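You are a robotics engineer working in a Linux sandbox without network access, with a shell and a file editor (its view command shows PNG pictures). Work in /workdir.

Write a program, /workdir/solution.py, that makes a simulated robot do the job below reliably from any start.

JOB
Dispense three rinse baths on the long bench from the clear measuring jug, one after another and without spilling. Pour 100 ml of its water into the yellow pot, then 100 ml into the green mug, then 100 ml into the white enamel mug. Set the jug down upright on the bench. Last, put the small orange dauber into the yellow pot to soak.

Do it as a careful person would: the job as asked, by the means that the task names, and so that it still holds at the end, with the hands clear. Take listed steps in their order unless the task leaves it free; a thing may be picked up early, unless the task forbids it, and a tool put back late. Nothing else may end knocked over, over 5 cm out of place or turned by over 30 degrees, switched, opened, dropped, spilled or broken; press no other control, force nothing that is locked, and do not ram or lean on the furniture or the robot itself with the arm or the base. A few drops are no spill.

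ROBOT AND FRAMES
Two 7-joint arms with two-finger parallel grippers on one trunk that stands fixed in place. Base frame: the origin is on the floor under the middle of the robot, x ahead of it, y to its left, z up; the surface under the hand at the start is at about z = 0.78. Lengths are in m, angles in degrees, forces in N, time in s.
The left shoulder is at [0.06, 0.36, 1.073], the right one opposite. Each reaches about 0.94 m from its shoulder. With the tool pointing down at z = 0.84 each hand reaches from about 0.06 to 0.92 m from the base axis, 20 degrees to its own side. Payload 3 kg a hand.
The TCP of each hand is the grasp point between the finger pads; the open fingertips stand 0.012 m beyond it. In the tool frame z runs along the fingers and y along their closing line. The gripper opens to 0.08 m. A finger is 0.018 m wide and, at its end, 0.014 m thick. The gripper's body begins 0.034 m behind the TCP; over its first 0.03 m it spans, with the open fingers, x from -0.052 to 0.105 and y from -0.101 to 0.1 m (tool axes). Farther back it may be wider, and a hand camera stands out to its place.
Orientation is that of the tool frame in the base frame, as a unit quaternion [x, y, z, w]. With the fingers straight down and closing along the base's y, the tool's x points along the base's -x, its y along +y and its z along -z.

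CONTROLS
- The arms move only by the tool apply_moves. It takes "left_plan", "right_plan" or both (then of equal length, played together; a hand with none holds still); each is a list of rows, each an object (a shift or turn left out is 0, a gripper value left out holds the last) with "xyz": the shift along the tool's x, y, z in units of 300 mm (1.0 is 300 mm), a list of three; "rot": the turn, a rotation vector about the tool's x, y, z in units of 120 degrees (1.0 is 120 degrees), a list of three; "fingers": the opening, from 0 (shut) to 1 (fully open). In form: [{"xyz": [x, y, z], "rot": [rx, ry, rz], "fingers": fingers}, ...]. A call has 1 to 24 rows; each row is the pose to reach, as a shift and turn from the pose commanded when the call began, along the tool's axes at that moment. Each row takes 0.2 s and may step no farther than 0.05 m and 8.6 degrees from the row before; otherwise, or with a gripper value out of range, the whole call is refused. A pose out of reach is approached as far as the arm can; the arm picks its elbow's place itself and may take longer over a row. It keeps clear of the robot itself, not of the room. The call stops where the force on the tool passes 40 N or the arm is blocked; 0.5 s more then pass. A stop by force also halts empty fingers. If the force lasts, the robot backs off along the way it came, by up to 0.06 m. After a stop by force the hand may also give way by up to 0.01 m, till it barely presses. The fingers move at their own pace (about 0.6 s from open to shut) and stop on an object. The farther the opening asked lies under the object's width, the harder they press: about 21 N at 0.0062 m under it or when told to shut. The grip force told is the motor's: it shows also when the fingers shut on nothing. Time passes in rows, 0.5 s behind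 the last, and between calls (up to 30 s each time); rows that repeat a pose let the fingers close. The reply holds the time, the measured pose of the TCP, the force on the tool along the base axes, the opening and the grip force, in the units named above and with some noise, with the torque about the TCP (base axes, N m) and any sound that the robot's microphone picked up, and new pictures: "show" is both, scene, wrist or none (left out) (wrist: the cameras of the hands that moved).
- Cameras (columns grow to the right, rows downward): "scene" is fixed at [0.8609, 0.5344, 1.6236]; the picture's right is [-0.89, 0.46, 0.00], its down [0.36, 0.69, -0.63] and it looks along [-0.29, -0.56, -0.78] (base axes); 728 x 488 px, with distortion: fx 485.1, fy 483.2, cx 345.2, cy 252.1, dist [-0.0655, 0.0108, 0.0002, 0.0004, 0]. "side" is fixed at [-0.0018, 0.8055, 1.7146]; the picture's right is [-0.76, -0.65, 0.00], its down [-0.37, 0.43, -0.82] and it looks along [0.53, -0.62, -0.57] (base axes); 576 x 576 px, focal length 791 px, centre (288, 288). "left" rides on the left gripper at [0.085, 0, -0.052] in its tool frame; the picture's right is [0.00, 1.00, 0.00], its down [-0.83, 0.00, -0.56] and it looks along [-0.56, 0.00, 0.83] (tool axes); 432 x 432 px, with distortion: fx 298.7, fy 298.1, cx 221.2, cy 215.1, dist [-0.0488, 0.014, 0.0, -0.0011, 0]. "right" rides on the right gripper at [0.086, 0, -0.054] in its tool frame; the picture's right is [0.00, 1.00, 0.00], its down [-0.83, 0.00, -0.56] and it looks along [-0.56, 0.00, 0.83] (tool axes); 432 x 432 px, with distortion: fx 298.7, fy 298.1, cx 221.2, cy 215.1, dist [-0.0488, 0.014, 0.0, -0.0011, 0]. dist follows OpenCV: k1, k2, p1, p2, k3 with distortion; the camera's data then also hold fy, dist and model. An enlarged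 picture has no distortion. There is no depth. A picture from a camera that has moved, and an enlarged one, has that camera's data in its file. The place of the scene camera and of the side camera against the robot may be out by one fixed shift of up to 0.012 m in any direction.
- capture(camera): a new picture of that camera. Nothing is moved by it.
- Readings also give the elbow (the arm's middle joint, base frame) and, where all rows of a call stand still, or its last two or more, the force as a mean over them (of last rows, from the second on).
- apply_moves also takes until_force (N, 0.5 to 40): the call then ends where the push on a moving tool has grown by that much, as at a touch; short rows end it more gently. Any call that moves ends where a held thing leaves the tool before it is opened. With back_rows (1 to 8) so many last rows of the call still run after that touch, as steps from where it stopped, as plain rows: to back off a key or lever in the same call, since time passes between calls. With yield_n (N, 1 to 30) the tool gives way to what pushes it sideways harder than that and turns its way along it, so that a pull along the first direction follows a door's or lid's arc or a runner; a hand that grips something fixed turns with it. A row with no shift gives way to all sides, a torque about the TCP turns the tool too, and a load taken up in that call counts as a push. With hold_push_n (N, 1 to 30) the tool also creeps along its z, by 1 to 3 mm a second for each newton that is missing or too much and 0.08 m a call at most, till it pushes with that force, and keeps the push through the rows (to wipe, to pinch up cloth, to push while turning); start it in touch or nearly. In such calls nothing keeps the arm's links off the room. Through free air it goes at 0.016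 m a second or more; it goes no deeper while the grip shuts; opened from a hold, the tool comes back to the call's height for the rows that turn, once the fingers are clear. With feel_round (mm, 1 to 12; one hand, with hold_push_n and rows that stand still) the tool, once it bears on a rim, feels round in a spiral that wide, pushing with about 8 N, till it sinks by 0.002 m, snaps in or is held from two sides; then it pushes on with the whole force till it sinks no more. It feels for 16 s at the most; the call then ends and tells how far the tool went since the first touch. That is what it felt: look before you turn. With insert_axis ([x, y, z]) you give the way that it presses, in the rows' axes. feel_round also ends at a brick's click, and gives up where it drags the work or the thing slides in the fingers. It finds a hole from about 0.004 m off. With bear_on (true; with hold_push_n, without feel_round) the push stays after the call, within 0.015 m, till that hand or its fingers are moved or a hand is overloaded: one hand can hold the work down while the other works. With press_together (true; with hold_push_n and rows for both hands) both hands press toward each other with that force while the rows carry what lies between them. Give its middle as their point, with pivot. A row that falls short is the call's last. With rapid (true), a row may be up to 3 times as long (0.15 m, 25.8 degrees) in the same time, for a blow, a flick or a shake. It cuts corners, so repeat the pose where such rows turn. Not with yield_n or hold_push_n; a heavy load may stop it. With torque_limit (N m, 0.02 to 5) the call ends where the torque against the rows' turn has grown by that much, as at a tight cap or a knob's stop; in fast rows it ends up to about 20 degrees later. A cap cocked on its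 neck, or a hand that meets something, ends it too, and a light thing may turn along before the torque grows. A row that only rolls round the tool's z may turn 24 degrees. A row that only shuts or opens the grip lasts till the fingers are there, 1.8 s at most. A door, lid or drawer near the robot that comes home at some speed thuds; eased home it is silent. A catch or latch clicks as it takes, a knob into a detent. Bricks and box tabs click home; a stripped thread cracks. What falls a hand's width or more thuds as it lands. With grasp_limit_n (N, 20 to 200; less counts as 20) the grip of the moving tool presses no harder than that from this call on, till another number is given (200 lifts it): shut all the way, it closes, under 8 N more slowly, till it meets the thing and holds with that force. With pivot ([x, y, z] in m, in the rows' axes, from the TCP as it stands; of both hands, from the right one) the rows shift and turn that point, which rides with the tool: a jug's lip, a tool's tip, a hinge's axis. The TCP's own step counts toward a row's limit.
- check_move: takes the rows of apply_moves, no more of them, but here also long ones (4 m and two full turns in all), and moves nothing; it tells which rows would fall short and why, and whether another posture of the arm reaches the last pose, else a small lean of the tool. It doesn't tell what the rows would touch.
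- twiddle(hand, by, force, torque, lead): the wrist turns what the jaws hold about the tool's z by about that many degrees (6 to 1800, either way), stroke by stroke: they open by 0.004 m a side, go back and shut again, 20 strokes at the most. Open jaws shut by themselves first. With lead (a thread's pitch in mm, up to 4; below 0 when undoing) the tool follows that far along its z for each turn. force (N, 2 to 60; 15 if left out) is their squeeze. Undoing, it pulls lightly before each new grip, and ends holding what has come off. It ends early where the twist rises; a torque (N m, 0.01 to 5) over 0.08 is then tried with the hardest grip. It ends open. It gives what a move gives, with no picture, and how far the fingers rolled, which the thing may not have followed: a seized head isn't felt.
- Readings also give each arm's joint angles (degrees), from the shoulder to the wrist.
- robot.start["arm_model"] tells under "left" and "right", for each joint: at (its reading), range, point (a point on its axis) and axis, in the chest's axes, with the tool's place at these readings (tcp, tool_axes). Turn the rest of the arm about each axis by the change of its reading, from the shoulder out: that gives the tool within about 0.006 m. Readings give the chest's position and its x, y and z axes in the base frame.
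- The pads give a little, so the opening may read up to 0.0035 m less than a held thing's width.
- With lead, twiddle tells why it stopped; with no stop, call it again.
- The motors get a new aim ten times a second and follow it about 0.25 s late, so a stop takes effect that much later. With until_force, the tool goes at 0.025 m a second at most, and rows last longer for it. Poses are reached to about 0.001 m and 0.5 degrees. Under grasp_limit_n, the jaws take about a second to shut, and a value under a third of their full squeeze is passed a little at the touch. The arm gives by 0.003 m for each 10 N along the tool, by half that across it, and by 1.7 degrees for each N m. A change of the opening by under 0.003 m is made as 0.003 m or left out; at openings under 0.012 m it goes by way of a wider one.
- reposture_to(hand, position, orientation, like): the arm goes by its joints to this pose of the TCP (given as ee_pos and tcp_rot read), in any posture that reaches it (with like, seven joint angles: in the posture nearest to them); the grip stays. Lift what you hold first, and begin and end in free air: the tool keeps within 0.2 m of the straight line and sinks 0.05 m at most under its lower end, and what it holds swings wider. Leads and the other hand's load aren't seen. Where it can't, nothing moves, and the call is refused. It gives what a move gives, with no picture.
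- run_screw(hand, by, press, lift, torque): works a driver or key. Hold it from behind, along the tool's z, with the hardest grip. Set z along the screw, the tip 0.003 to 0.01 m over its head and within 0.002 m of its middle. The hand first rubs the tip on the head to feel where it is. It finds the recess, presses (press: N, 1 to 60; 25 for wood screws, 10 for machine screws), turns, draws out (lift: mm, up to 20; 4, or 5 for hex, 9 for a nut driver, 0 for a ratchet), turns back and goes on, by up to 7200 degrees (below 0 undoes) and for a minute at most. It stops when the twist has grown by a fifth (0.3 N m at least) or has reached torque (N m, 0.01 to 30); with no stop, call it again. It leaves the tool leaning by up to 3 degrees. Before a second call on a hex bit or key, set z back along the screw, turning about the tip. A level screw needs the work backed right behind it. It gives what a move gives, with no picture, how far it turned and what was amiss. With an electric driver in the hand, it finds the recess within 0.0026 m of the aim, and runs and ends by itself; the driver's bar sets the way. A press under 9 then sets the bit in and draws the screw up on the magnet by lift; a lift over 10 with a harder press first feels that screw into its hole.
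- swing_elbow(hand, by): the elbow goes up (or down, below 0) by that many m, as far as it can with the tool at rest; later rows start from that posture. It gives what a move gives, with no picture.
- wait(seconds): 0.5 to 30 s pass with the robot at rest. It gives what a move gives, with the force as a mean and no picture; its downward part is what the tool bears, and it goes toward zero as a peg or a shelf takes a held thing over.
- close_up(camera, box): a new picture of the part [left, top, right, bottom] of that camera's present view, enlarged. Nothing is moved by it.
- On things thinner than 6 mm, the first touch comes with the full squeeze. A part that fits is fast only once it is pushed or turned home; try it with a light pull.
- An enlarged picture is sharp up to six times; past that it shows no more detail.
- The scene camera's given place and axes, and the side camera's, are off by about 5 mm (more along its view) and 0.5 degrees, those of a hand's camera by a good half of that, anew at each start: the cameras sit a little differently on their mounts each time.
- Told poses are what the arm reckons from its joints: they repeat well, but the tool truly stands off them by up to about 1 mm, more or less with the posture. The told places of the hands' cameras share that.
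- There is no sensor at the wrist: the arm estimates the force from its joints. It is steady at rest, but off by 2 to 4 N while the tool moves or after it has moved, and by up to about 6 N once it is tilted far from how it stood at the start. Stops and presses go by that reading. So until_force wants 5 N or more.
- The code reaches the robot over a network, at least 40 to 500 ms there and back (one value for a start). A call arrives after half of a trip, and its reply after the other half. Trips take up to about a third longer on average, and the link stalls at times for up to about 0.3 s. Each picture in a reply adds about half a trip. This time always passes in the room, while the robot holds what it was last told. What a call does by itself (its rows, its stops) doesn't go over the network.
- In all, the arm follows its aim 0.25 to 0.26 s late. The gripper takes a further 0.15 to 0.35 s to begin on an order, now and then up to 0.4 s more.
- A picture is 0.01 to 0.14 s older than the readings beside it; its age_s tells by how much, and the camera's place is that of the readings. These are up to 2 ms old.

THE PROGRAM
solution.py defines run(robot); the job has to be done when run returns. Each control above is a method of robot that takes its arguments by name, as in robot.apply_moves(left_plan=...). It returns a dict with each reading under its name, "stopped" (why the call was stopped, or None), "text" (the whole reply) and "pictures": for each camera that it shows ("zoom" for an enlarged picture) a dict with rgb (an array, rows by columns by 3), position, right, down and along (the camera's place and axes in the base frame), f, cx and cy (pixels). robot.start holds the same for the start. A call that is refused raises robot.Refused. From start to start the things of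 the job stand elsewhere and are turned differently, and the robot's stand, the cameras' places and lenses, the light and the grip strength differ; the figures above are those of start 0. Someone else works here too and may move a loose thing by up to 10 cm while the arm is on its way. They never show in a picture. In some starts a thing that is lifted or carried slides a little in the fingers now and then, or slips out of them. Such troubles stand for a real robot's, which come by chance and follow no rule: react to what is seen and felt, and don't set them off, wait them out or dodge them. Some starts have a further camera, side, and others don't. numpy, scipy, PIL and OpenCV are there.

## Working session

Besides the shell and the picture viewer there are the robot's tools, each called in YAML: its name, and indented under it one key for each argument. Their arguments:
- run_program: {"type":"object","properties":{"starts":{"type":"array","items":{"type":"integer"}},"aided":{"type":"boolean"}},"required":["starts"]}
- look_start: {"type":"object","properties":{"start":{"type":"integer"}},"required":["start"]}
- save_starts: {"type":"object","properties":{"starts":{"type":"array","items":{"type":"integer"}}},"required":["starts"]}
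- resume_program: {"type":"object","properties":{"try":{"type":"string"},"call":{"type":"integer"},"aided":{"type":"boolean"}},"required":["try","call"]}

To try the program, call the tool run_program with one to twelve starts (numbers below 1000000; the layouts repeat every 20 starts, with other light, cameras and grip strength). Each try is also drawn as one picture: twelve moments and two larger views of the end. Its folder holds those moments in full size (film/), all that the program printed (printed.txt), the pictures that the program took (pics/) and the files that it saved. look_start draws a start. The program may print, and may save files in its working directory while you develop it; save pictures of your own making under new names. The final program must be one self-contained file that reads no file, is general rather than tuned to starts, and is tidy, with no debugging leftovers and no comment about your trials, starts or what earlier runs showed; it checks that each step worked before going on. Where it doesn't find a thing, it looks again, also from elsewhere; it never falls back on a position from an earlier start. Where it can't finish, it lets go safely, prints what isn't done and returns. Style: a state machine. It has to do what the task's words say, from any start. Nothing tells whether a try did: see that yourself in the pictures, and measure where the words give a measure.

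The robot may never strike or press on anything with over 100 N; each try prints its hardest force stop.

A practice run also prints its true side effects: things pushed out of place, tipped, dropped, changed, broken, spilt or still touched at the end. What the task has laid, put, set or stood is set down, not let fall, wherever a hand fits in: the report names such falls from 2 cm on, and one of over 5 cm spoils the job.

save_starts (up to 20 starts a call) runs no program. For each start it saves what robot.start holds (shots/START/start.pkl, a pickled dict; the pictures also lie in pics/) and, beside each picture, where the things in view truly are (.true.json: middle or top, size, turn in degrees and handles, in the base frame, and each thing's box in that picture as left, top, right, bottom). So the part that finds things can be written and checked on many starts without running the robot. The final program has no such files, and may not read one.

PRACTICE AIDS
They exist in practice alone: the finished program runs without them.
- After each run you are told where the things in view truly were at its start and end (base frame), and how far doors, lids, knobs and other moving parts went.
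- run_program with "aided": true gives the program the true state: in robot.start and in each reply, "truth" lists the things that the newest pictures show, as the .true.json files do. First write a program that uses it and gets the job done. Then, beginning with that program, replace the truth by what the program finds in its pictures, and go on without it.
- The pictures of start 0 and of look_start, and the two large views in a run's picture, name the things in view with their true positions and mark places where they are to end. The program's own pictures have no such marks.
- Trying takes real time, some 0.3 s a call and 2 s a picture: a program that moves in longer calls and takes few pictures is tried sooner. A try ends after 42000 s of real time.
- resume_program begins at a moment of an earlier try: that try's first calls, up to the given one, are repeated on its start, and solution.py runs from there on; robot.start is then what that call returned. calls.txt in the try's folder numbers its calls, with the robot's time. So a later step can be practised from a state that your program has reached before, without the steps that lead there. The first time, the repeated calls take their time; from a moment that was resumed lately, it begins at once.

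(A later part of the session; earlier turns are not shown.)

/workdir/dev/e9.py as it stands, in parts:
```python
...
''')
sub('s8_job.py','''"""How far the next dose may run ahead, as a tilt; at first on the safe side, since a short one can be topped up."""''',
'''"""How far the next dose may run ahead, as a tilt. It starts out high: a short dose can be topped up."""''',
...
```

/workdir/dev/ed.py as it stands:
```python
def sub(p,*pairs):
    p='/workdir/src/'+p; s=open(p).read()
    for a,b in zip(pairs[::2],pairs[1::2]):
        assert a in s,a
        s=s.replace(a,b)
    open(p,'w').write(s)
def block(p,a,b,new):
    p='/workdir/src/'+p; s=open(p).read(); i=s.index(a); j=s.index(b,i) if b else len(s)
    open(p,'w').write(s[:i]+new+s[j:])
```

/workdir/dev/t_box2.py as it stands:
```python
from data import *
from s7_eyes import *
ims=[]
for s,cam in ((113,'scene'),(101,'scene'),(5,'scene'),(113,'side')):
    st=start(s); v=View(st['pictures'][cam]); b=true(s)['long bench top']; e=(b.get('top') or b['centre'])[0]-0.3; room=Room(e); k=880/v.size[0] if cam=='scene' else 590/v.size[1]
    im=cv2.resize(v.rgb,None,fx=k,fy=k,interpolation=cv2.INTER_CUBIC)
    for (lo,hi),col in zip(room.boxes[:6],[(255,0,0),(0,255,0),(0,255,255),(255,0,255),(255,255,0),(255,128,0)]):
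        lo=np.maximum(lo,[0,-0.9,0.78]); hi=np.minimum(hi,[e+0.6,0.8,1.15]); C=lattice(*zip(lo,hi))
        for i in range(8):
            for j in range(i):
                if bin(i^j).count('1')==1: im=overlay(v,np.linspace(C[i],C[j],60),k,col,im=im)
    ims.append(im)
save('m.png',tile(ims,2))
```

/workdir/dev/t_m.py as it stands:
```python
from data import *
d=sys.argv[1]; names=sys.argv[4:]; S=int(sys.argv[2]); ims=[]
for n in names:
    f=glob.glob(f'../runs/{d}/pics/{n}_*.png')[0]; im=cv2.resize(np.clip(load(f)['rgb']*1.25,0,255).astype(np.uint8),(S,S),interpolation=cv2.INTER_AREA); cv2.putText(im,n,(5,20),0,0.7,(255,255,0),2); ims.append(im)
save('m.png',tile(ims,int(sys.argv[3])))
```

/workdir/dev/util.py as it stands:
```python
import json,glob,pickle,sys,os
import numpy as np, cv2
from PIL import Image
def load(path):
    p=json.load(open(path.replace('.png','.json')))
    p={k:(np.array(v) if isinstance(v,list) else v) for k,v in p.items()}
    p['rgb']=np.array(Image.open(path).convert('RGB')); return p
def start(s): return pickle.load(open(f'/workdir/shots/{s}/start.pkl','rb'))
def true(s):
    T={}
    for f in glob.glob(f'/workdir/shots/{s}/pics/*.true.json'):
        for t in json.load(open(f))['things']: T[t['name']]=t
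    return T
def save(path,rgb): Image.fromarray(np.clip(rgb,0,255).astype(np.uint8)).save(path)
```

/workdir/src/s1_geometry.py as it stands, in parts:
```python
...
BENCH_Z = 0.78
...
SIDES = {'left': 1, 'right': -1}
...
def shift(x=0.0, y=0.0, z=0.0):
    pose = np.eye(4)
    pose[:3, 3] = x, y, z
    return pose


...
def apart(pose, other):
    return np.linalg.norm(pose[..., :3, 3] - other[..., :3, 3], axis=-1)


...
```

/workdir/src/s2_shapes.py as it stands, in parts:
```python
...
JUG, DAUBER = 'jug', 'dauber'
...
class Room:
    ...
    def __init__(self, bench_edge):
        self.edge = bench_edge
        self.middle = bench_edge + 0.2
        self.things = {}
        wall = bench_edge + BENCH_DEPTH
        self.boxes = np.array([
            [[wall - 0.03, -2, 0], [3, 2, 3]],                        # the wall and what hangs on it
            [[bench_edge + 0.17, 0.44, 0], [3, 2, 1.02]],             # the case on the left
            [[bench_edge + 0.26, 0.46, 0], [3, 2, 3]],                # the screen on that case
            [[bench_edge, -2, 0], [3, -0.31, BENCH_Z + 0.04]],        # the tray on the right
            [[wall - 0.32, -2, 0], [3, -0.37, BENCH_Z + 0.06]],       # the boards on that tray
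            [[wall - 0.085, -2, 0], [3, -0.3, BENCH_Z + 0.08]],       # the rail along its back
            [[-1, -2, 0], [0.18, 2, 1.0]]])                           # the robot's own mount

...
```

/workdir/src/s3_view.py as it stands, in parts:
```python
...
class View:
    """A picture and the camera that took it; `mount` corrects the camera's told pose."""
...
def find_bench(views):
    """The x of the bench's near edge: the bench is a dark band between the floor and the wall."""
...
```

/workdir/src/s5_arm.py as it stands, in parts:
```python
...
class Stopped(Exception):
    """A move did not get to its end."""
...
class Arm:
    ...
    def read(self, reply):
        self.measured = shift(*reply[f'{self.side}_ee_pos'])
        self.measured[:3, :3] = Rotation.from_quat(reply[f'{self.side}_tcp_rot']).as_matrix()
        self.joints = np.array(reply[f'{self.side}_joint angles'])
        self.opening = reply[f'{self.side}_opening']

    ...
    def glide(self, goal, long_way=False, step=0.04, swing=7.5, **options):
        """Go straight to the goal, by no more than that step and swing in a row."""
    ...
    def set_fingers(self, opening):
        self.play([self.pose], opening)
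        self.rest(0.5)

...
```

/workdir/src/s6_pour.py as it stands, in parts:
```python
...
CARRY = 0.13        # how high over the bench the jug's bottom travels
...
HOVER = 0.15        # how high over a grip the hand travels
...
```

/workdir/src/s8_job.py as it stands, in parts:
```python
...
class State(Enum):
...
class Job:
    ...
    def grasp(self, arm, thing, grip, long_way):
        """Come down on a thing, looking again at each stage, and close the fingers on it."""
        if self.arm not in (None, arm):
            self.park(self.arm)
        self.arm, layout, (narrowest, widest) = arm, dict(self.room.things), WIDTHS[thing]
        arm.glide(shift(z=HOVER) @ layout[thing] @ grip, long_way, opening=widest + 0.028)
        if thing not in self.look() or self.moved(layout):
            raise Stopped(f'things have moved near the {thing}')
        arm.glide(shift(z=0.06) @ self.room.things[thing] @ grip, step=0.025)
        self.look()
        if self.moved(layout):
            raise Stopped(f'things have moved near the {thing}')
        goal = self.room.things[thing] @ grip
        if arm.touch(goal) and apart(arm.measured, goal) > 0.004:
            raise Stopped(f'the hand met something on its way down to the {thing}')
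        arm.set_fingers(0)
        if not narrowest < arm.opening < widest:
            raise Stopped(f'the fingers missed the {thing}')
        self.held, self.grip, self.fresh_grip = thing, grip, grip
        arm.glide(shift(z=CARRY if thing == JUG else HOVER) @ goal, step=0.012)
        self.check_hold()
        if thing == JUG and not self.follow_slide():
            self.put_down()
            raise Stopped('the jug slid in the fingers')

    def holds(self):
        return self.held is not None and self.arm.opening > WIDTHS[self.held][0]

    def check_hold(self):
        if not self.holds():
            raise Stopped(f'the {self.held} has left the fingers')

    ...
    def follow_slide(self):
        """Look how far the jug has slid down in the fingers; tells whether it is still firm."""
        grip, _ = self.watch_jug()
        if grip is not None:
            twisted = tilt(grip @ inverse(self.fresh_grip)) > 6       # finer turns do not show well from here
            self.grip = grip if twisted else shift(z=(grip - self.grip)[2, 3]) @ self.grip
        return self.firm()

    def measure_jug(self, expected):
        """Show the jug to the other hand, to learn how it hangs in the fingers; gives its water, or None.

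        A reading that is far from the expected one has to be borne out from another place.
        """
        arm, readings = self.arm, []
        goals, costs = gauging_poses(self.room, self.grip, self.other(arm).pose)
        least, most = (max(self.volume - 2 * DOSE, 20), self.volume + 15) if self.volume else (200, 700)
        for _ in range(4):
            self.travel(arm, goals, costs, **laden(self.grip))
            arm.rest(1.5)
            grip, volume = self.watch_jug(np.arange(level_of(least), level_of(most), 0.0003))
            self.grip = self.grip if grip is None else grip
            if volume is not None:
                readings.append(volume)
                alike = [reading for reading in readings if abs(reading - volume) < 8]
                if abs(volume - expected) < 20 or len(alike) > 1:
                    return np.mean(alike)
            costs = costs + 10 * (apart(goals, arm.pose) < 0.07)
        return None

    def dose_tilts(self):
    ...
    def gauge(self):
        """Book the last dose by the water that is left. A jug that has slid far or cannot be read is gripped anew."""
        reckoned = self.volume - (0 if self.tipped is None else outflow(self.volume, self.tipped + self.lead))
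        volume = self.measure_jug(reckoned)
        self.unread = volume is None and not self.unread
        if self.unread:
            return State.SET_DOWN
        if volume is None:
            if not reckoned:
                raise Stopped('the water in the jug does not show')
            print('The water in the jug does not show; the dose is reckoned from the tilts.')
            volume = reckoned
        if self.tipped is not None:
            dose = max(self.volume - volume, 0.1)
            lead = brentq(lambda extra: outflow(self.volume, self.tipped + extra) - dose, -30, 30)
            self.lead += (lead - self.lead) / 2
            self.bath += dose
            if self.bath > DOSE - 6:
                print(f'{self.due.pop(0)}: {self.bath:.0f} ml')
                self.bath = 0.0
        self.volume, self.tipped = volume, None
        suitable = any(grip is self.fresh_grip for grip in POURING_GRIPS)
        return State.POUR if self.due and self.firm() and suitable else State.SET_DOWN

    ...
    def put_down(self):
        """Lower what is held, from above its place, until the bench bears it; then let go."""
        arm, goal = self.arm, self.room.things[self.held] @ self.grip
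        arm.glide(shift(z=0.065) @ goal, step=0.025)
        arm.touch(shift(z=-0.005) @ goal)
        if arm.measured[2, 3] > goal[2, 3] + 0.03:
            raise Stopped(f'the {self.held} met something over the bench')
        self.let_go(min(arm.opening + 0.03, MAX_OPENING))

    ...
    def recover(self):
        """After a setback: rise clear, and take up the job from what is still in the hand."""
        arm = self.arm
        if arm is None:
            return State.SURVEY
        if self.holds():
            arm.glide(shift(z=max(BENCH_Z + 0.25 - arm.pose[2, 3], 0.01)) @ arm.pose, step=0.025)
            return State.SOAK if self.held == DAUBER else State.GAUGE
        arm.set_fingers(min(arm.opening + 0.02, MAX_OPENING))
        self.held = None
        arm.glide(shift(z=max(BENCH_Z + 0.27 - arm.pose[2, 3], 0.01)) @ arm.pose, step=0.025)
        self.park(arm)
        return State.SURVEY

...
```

View /workdir/dev/m2.png

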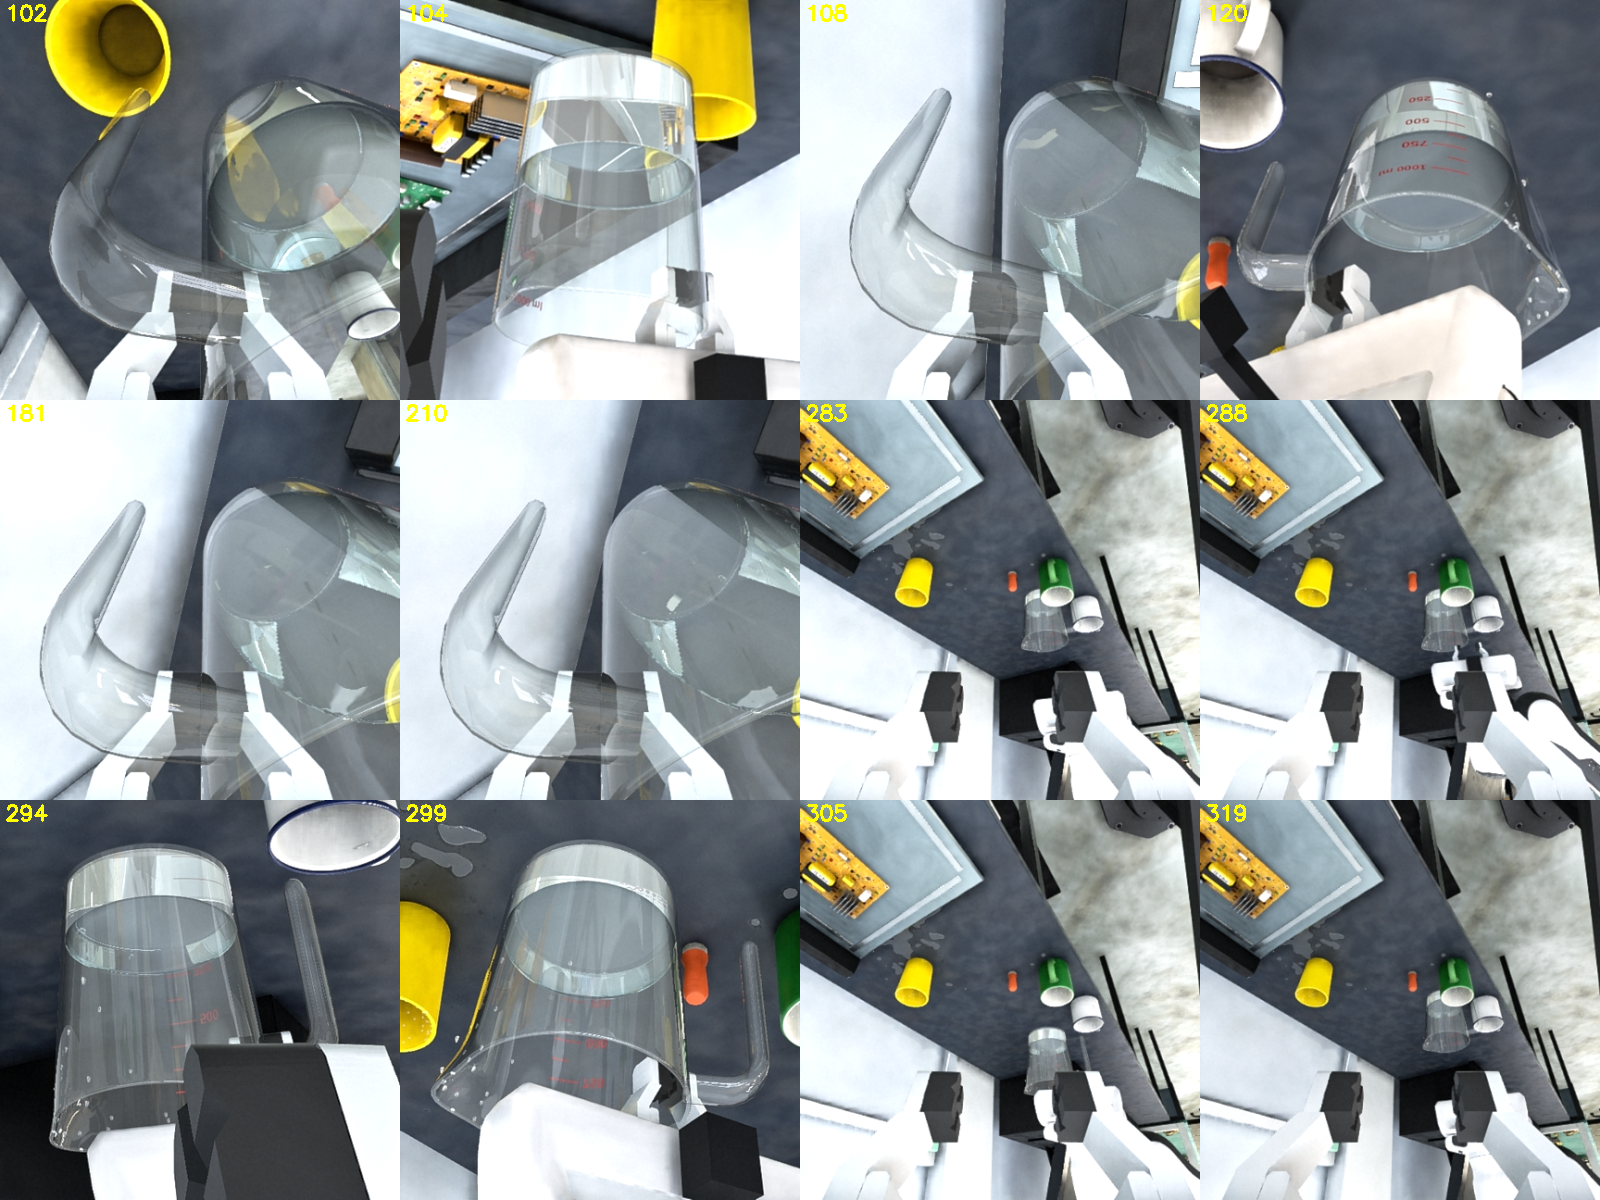

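View /workdir/dev/m.png

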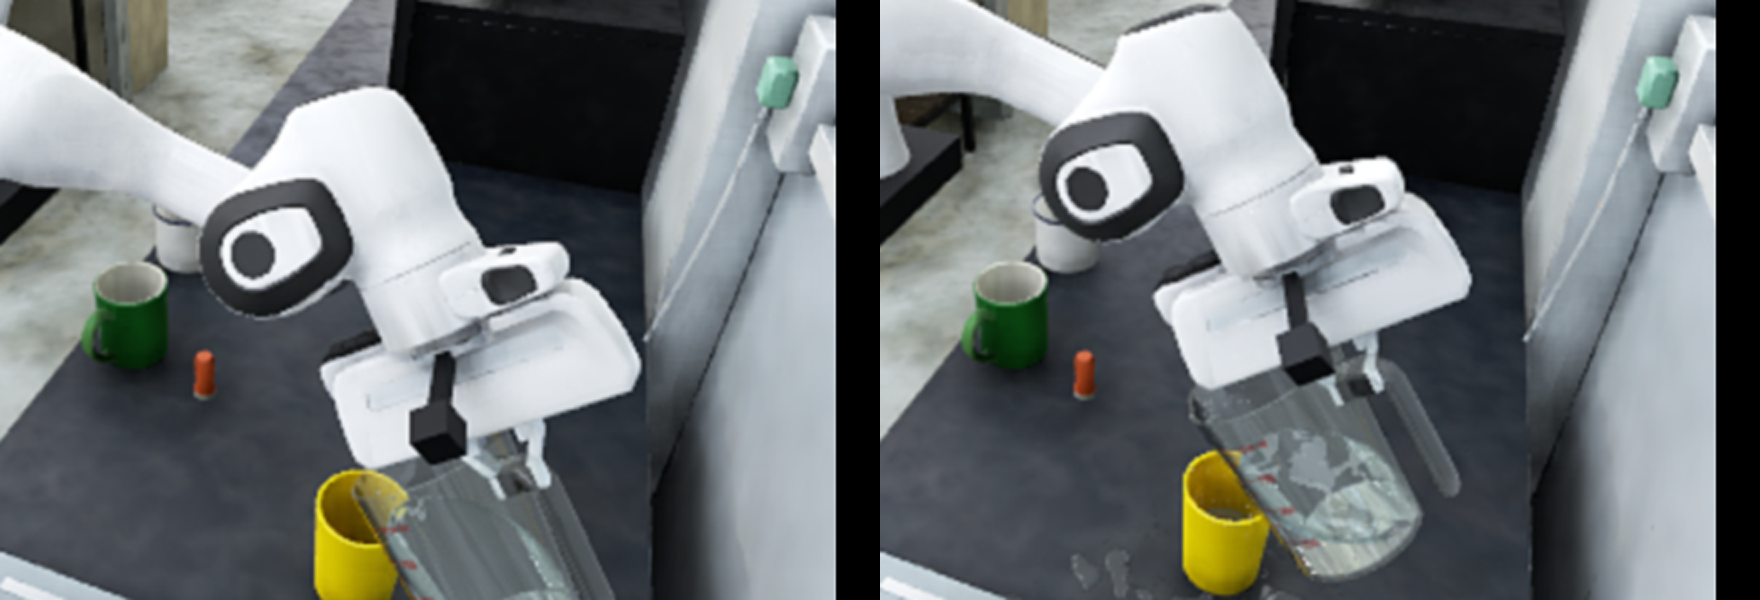

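```bash
cd /workdir/dev; python3 - <<'E'
from data import *
from s7_eyes import *
for s in [*range(20),100,101,102,108,109,110,111,112,113,114,116,118,119,133]:
    st=start(s); b=true(s)['long bench top']; c=b.get('top') or b['centre']; e=find_bench([View(st['pictures'][k]) for k in SIDES]); print(s,'%.3f'%(e-c[0]),end='; ')
print(b)
E
```

```text
0 -0.208; 1 -0.200; 2 -0.196; 3 -0.198; 4 -0.208; 5 -0.196; 6 -0.204; 7 -0.196; 8 -0.196; 9 -0.204; 10 -0.212; 11 -0.200; 12 -0.194; 13 -0.208; 14 -0.200; 15 -0.200; 16 -0.196; 17 -0.198; 18 -0.206; 19 -0.204; 100 -0.196; 101 -0.200; 102 -0.200; 108 -0.204; 109 -0.204; 110 -0.208; 111 -0.208; 112 -0.206; 113 -0.204; 114 -0.200; 116 -0.208; 118 -0.202; 119 -0.196; 133 -0.200; {'name': 'long bench top', 'top': [0.66, 0.05, 0.78], 'size': [0.36, 0.4], 'yaw': 180.0}
```

```bash
cd /workdir/dev; python3 - <<'E'
from ed import *
sub('s2_shapes.py',"""            [[wall - 0.32, -2, 0], [3, -0.37, BENCH_Z + 0.06]],       # the boards on that tray
            [[wall - 0.085, -2, 0], [3, -0.3, BENCH_Z + 0.08]],       # the rail along its back
""","""            [[bench_edge + 0.2, -2, 0], [3, -0.37, BENCH_Z + 0.06]],  # the boards on that tray
            [[bench_edge + 0.41, -2, 0], [3, -0.3, BENCH_Z + 0.08]],  # the rail along its back
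""")
s=open('t_box2.py').read().replace("e=(b.get('top') or b['centre'])[0]-0.3","e=find_bench([View(st['pictures'][k]) for k in SIDES])").replace("(113,'side')","(112,'scene')")
open('t_box2.py','w').write(s)
E
python3 t_m.py 027_start133 400 4 313 314 318 322 323 333 339 353 354 363 383 389; cp m.png m2.png; python3 t_box2.py; sed -n 262,330p ../runs/027_start133/calls.txt | awk '{printf "%s:%s:%s ",$1,$2,substr($4,1,5)}'
```

```text
262:486.9:wait 263:487.1:captu 264:487.4:captu 265:489.7:apply 266:493.2:apply 267:496.2:apply 268:497.5:apply 269:498.7:wait 270:501.4:apply 271:502.6:wait 272:502.8:captu 273:503.1:captu 274:506.4:apply 275:507.6:wait 276:507.8:captu 277:508.1:captu 278:510.6:apply 279:511.8:wait 280:512.0:captu 281:512.3:captu 282:518.5:apply 283:520.0:apply 284:521.2:wait 285:523.5:apply 286:525.6:apply 287:526.1:check 288:530.4:apply 289:532.6:wait 290:532.8:captu 291:533.1:close 292:535.1:check 293:537.0:apply 294:539.2:wait 295:539.4:captu 296:539.7:close 297:541.9:check 298:543.4:apply 299:545.6:wait 300:545.8:captu 301:546.1:close 302:547.4:check 303:549.5:apply 304:551.7:wait 305:551.9:captu 306:552.2:close 307:554.1:check 308:557.6:apply 309:558.8:wait 310:559.0:captu 311:559.3:captu 312:561.6:apply 313:565.2:apply 314:567.3:apply 315:567.9:check 316:572.2:apply 317:574.4:wait 318:574.6:captu 319:574.9:close 320:576.6:check 321:578.5:apply 322:580.7:wait 323:580.9:captu 324:581.2:close 325:583.0:check 326:584.5:apply 327:586.7:wait 328:586.9:captu 329:587.2:close 330:588.9:check 
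```

View /workdir/dev/m.png

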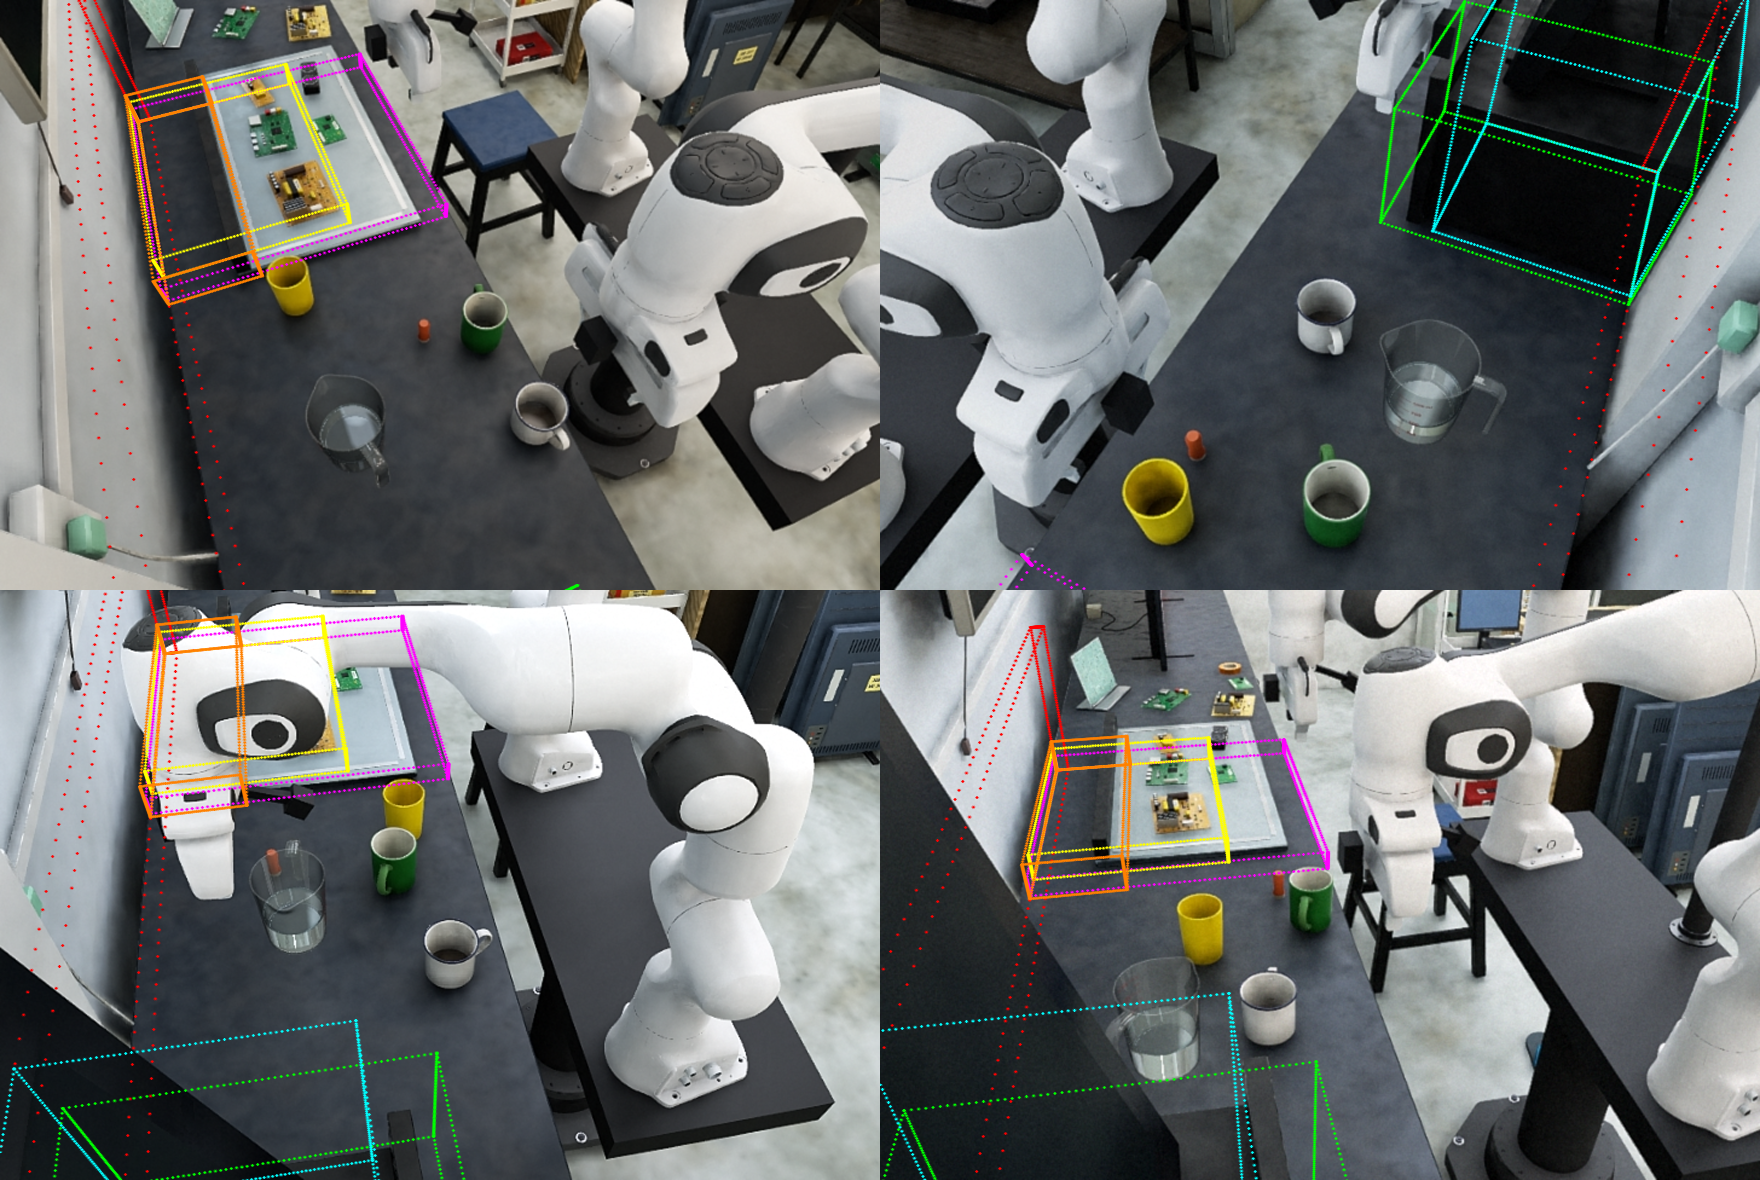

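View /workdir/dev/m2.png

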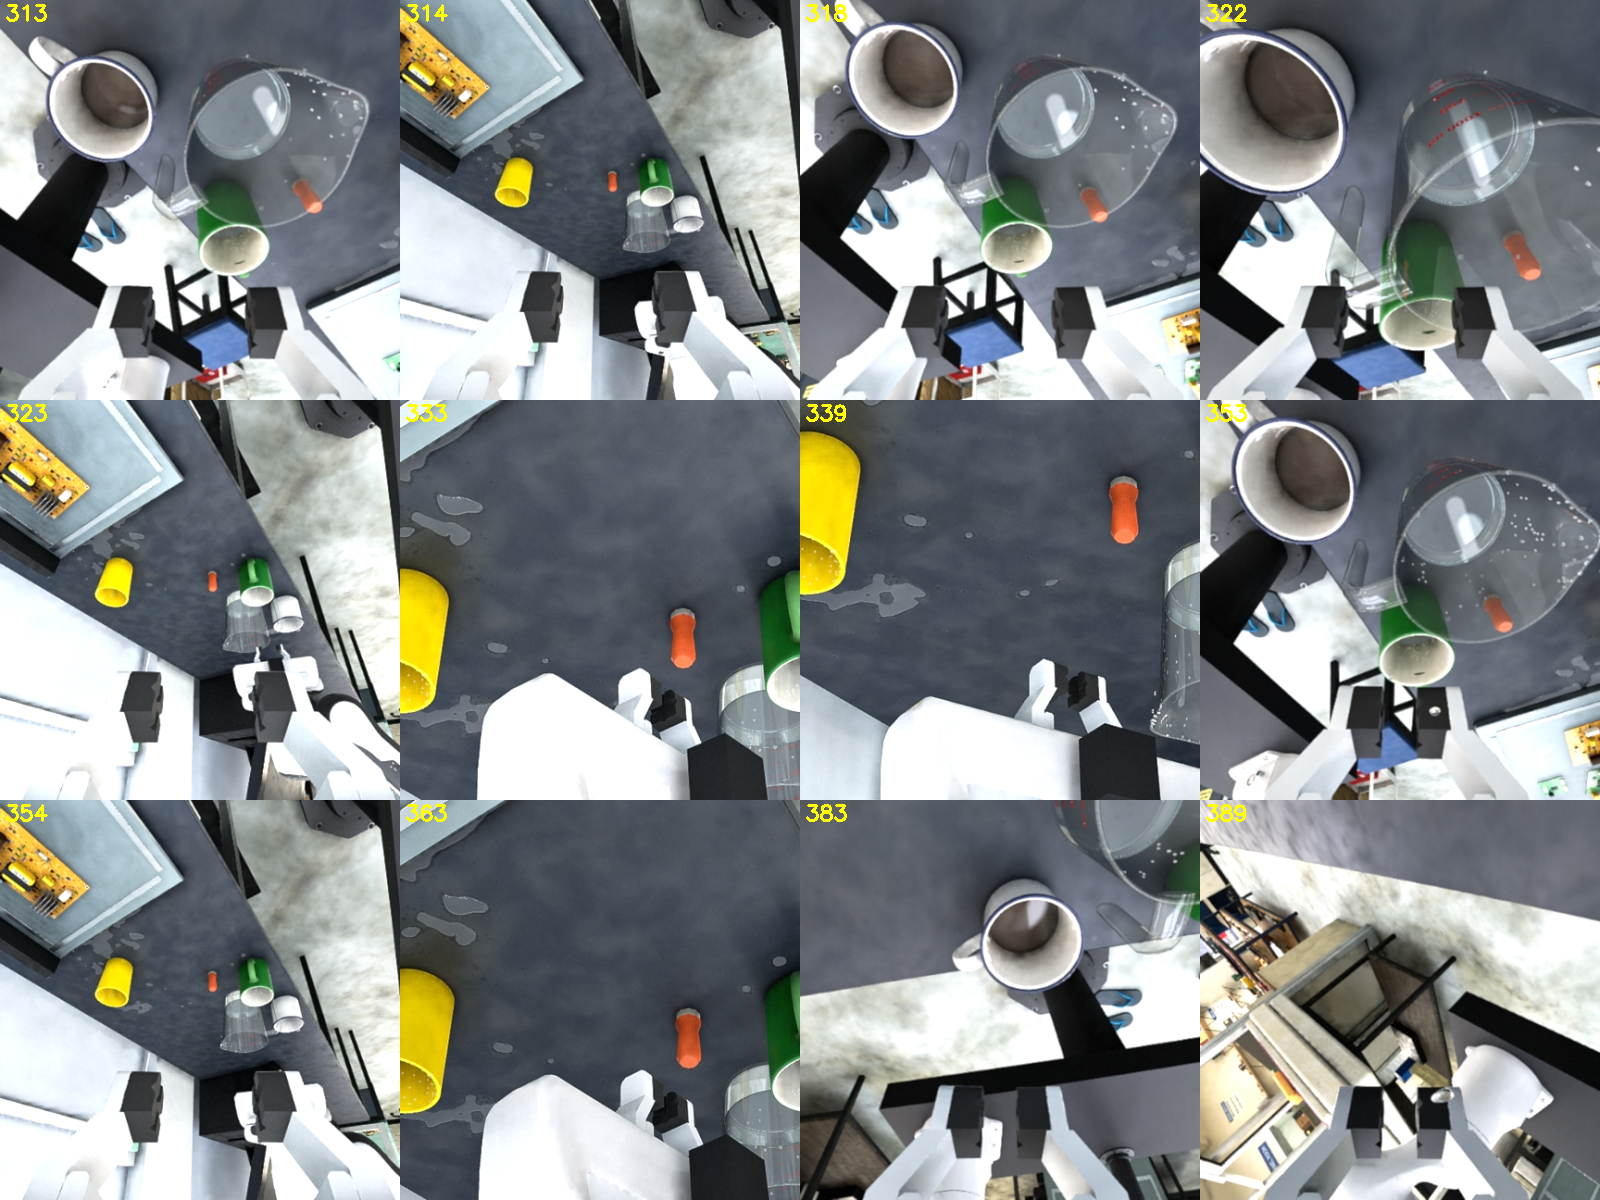

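```bash
cd /workdir/dev; python3 - <<'E'
from ed import *
sub('s8_job.py',"""        arm.glide(shift(z=CARRY if thing == JUG else HOVER) @ goal, step=0.012)
        self.check_hold()
        if thing == JUG and not self.follow_slide():
            self.put_down()
            raise Stopped('the jug slid in the fingers')
""","""        try:
            arm.glide(shift(z=CARRY if thing == JUG else HOVER) @ goal, step=0.012)
            self.check_hold()
            if thing == JUG and not self.follow_slide():
                raise Stopped('the jug slid in the fingers')
        except Stopped:
            if self.holds():
                self.put_down()
            raise
""",
"goal[2, 3] + 0.03:","goal[2, 3] + 0.045:",
"""            return State.SURVEY
        if self.holds():
""","""            return State.SURVEY
        if self.held:
            arm.set_fingers(0)      # a stop by force halts empty fingers, which would pass for a hold
        if self.holds():
""",
'''        """Show the jug to the other hand, to learn how it hangs in the fingers; gives its water, or None.

        A reading that is far from the expected one has to be borne out from another place.
        """
        arm, readings = self.arm, []
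''','''        """Show the jug to the other hand, to learn how it hangs. Gives whether it showed, and its water or None.

        A reading that is far from the expected one has to be borne out from another place.
        """
        arm, readings, shown = self.arm, [], False
''',
"""            self.grip = self.grip if grip is None else grip
""","""            if grip is not None:
                self.grip, shown = grip, True
""",
"return np.mean(alike)","return True, np.mean(alike)",
"""(apart(goals, arm.pose) < 0.07)
        return None
""","""(apart(goals, arm.pose) < 0.07)
        return shown, None
""",
"""        volume = self.measure_jug(reckoned)
        self.unread = volume is None and not self.unread
""","""        shown, volume = self.measure_jug(reckoned)
        self.unread = volume is None and not (self.unread and shown)
""")
E
(python3 replay.py 027_start110 > /tmp/a; python3 replay.py 027_start119 >> /tmp/a) & (python3 replay.py 027_start114 > /tmp/b;  python3 replay.py 027_start111 >> /tmp/b); wait; cat /tmp/a; echo; cat /tmp/b
```

```text
043 take_jug None slide 29 rot [1.3 1.3 0.5]
TAKE_JUG: the jug slid in the fingers
096 take_jug None slide -1 rot [0.1 1.  1. ]
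105 gauge 424.1 slide -2 rot [-0.8  0.4  3. ]
111 gauge 420.3 slide -3 rot [-0.8 -0.1  4.7]
120 pour None slide -1 rot [-0.1  0.7  8. ]
135 gauge None 
diverged at /140_left.png right
042 take_jug None slide 0 rot [-0.2 -0.3  6.9]
048 gauge 414.0 slide 1 rot [-0.   0.2  4.5]
054 gauge 409.0 slide 1 rot [0.  0.2 3.4]
064 pour None slide 1 rot [0.6 1.  3.4]
081 gauge 309.1 slide 1 rot [0.  0.3 3.8]
yellow pot: 102 ml
  camera off 115 mm at /085_left.png
089 pour None 
  camera off 44 mm at /093_left.png
104 gauge 215.7 slide 0 rot [-0.1  0.   4.2]
112 pour None slide -0 rot [-0.   0.7  3.1]
126 gauge 203.7 slide 1 rot [ 0.  -0.2  3.8]
green mug: 105 ml
  camera off 18 mm at /131_left.png
134 pour None 
  camera off 20 mm at /137_left.png
148 gauge 106.9 slide 1 rot [-0.1 -0.2  4.1]
enamel mug: 97 ml

041 take_jug None slide 0 rot [0.1 0.8 1.6]
047 gauge 435.1 slide 0 rot [-0.6  0.8  3.7]
053 gauge 430.8 slide 2 rot [-0.3  0.5  1.1]
063 pour None slide 0 rot [-0.2  1.4  1.7]
079 gauge 346.2 slide 5 rot [-1.2  0.6  3.1]
089 pour None slide 8 rot [-1.2  0.2  2. ]
105 gauge 341.2 slide 8 rot [-0.9  0.6  3.6]
114 pour None slide 12 rot [-0.3  0.7  2.1]
  camera off 371 mm at /118_left.png
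diverged at 128_right.png left
043 fetch_jug None slide 2 rot [-1.5  0.7  1.2]
  camera off 162 mm at 050_right.png
  camera off 162 mm at 062_right.png
084 take_jug None slide -0 rot [-0.3  0.8  0.8]
089 gauge None slide -0 rot [-0.3  0.5  0.4]
095 gauge 393.4 slide -0 rot [-0.2  0.8  1.6]
101 gauge None 
diverged at /107_left.png right
```

```bash
cd /workdir/dev; for s in 110 114; do ls ../runs/027_start$s/pics | grep png | sed 's/.png//;s/_left/L/;s/_right/R/;s/_zoom/Z/' | tr '\n' ' '; echo; awk '{t=$2-p; p=$2; if (t>5.2 && t<5.75 && $4=="apply_moves" && q>1.9 && q<2.8 && pn=="apply_moves") printf "dose@%s ",$1; q=t; pn=$4}' ../runs/027_start$s/calls.txt; echo; done
```

```text
000L 000R 000_scene 000_side 011L 012R 022L 024R 029L 030R 034L 035R 042R 043Z 069L 070R 083L 084R 088L 089R 095R 096Z 104R 105Z 110R 111Z 117L 118R 119R 120Z 123L 124R 134R 135Z 140L 141R 142R 143Z 146L 147R 155R 156Z 161L 162R 171L 172R 178L 179R 182L 183R 189L 190Z 194L 195Z 200L 201R 202L 203Z 206L 207R 215L 216Z 221L 222R 223L 224Z 227L 228R 236L 237Z 241L 242R 251L 252R 255L 256R 259L 260R 266L 267Z 271L 272Z 278L 279R 280L 281Z 284L 285R 294L 295Z 300L 301R 302L 303Z 306L 307R 315L 316Z 320L 321R 330L 331R 334L 335R 338L 339R 348L 349R 352L 353R 363L 364R 365R 
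dose@121 dose@175 dose@194 dose@247 dose@268 
000L 000R 000_scene 000_side 011L 012R 022L 023R 028L 029R 032L 033R 040R 041Z 046R 047Z 052R 053Z 059L 060R 062R 063Z 067L 068R 078R 079Z 086L 087R 088R 089Z 093L 094R 104R 105Z 111L 112R 113R 114Z 118L 119R 128R 129Z 134L 135R 144L 145R 149L 150R 153L 154R 160R 161Z 165R 166Z 171L 172R 173R 174Z 178L 179R 187R 188Z 192L 193R 194R 195Z 199L 200R 208R 209Z 213L 214R 223L 224R 227L 228R 231L 232R 238R 239Z 243R 244Z 249L 250R 251R 252Z 255L 256R 264R 265Z 269L 270R 279L 280R 283L 284R 287L 288R 294R 295Z 299R 300Z 304L 305R 306R 307Z 311L 312R 319R 320Z 324L 325R 334L 335R 341L 342R 345L 346R 354L 355R 358L 359R 369L 370R 371R 
dose@77 dose@98 dose@151 dose@170 dose@222 dose@274 
```

```bash
cd /workdir; ls; ls dev | head -80; cat dev/build.py; wc -l src/*
```

```text
dev
pics
runs
shots
solution.py
src
start0
_flag.py
build.py
ctlfit.py
data.py
e1.py
e2.py
e3.py
e4.py
e5.py
e6.py
e7.py
e8.py
e9.py
ed.py
final_v1.py
final_v2.py
fing.py
fing2.py
fingshape.py
fit0.py
fitall.py
fitcups.py
fitjug.py
g_0.pkl
g_1.pkl
jugfit.npy
lib0.py
look.pkl
look2_0.pkl
look2_1.pkl
m.png
m2.png
mk.sh
mont.py
ortho.py
rect.py
rect2.py
replay.py
rp_100.pkl
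rp_108.pkl
rp_110.pkl
rp_111.pkl
rp_113.pkl
rp_114.pkl
rp_119.pkl
rp_133.pkl
scene0.png
scene1.png
scene2.png
scene3.png
scene4.png
slides.py
summ.py
t_bench.py
t_box.py
t_box2.py
t_chk.py
t_col.py
t_col2.py
t_col3.py
t_d.py
t_dbg.py
t_fc.py
t_find.py
t_find2.py
t_g.py
t_g2.py
t_g3.py
t_h.py
t_h2.py
t_handle.py
t_held.py
t_lie.py
t_look.py
t_look2.py
t_look3.py
t_m.py
t_plan.py
t_pot.py
t_rail.py
import sys,glob
parts=sorted(glob.glob('/workdir/src/s[0-9]*.py'))
skip=[a[1:] for a in sys.argv[1:] if a.startswith('-')]
txt=''.join(''.join(l for l in open(p) if 'BUILD-DROP' not in l) for p in parts if not any(k in p for k in skip))
for f in sys.argv[1:]:
    if not f.startswith('-'): txt+='\n\n'+open(f).read()
open('/workdir/solution.py','w').write(txt); compile(txt,'solution.py','exec'); print(len(txt.split('\n')),'lines')
  105 src/s1_geometry.py
  167 src/s2_shapes.py
  162 src/s3_view.py
  263 src/s4_find.py
  203 src/s5_arm.py
  170 src/s6_pour.py
   81 src/s7_eyes.py
  428 src/s8_job.py
 1579 total
```

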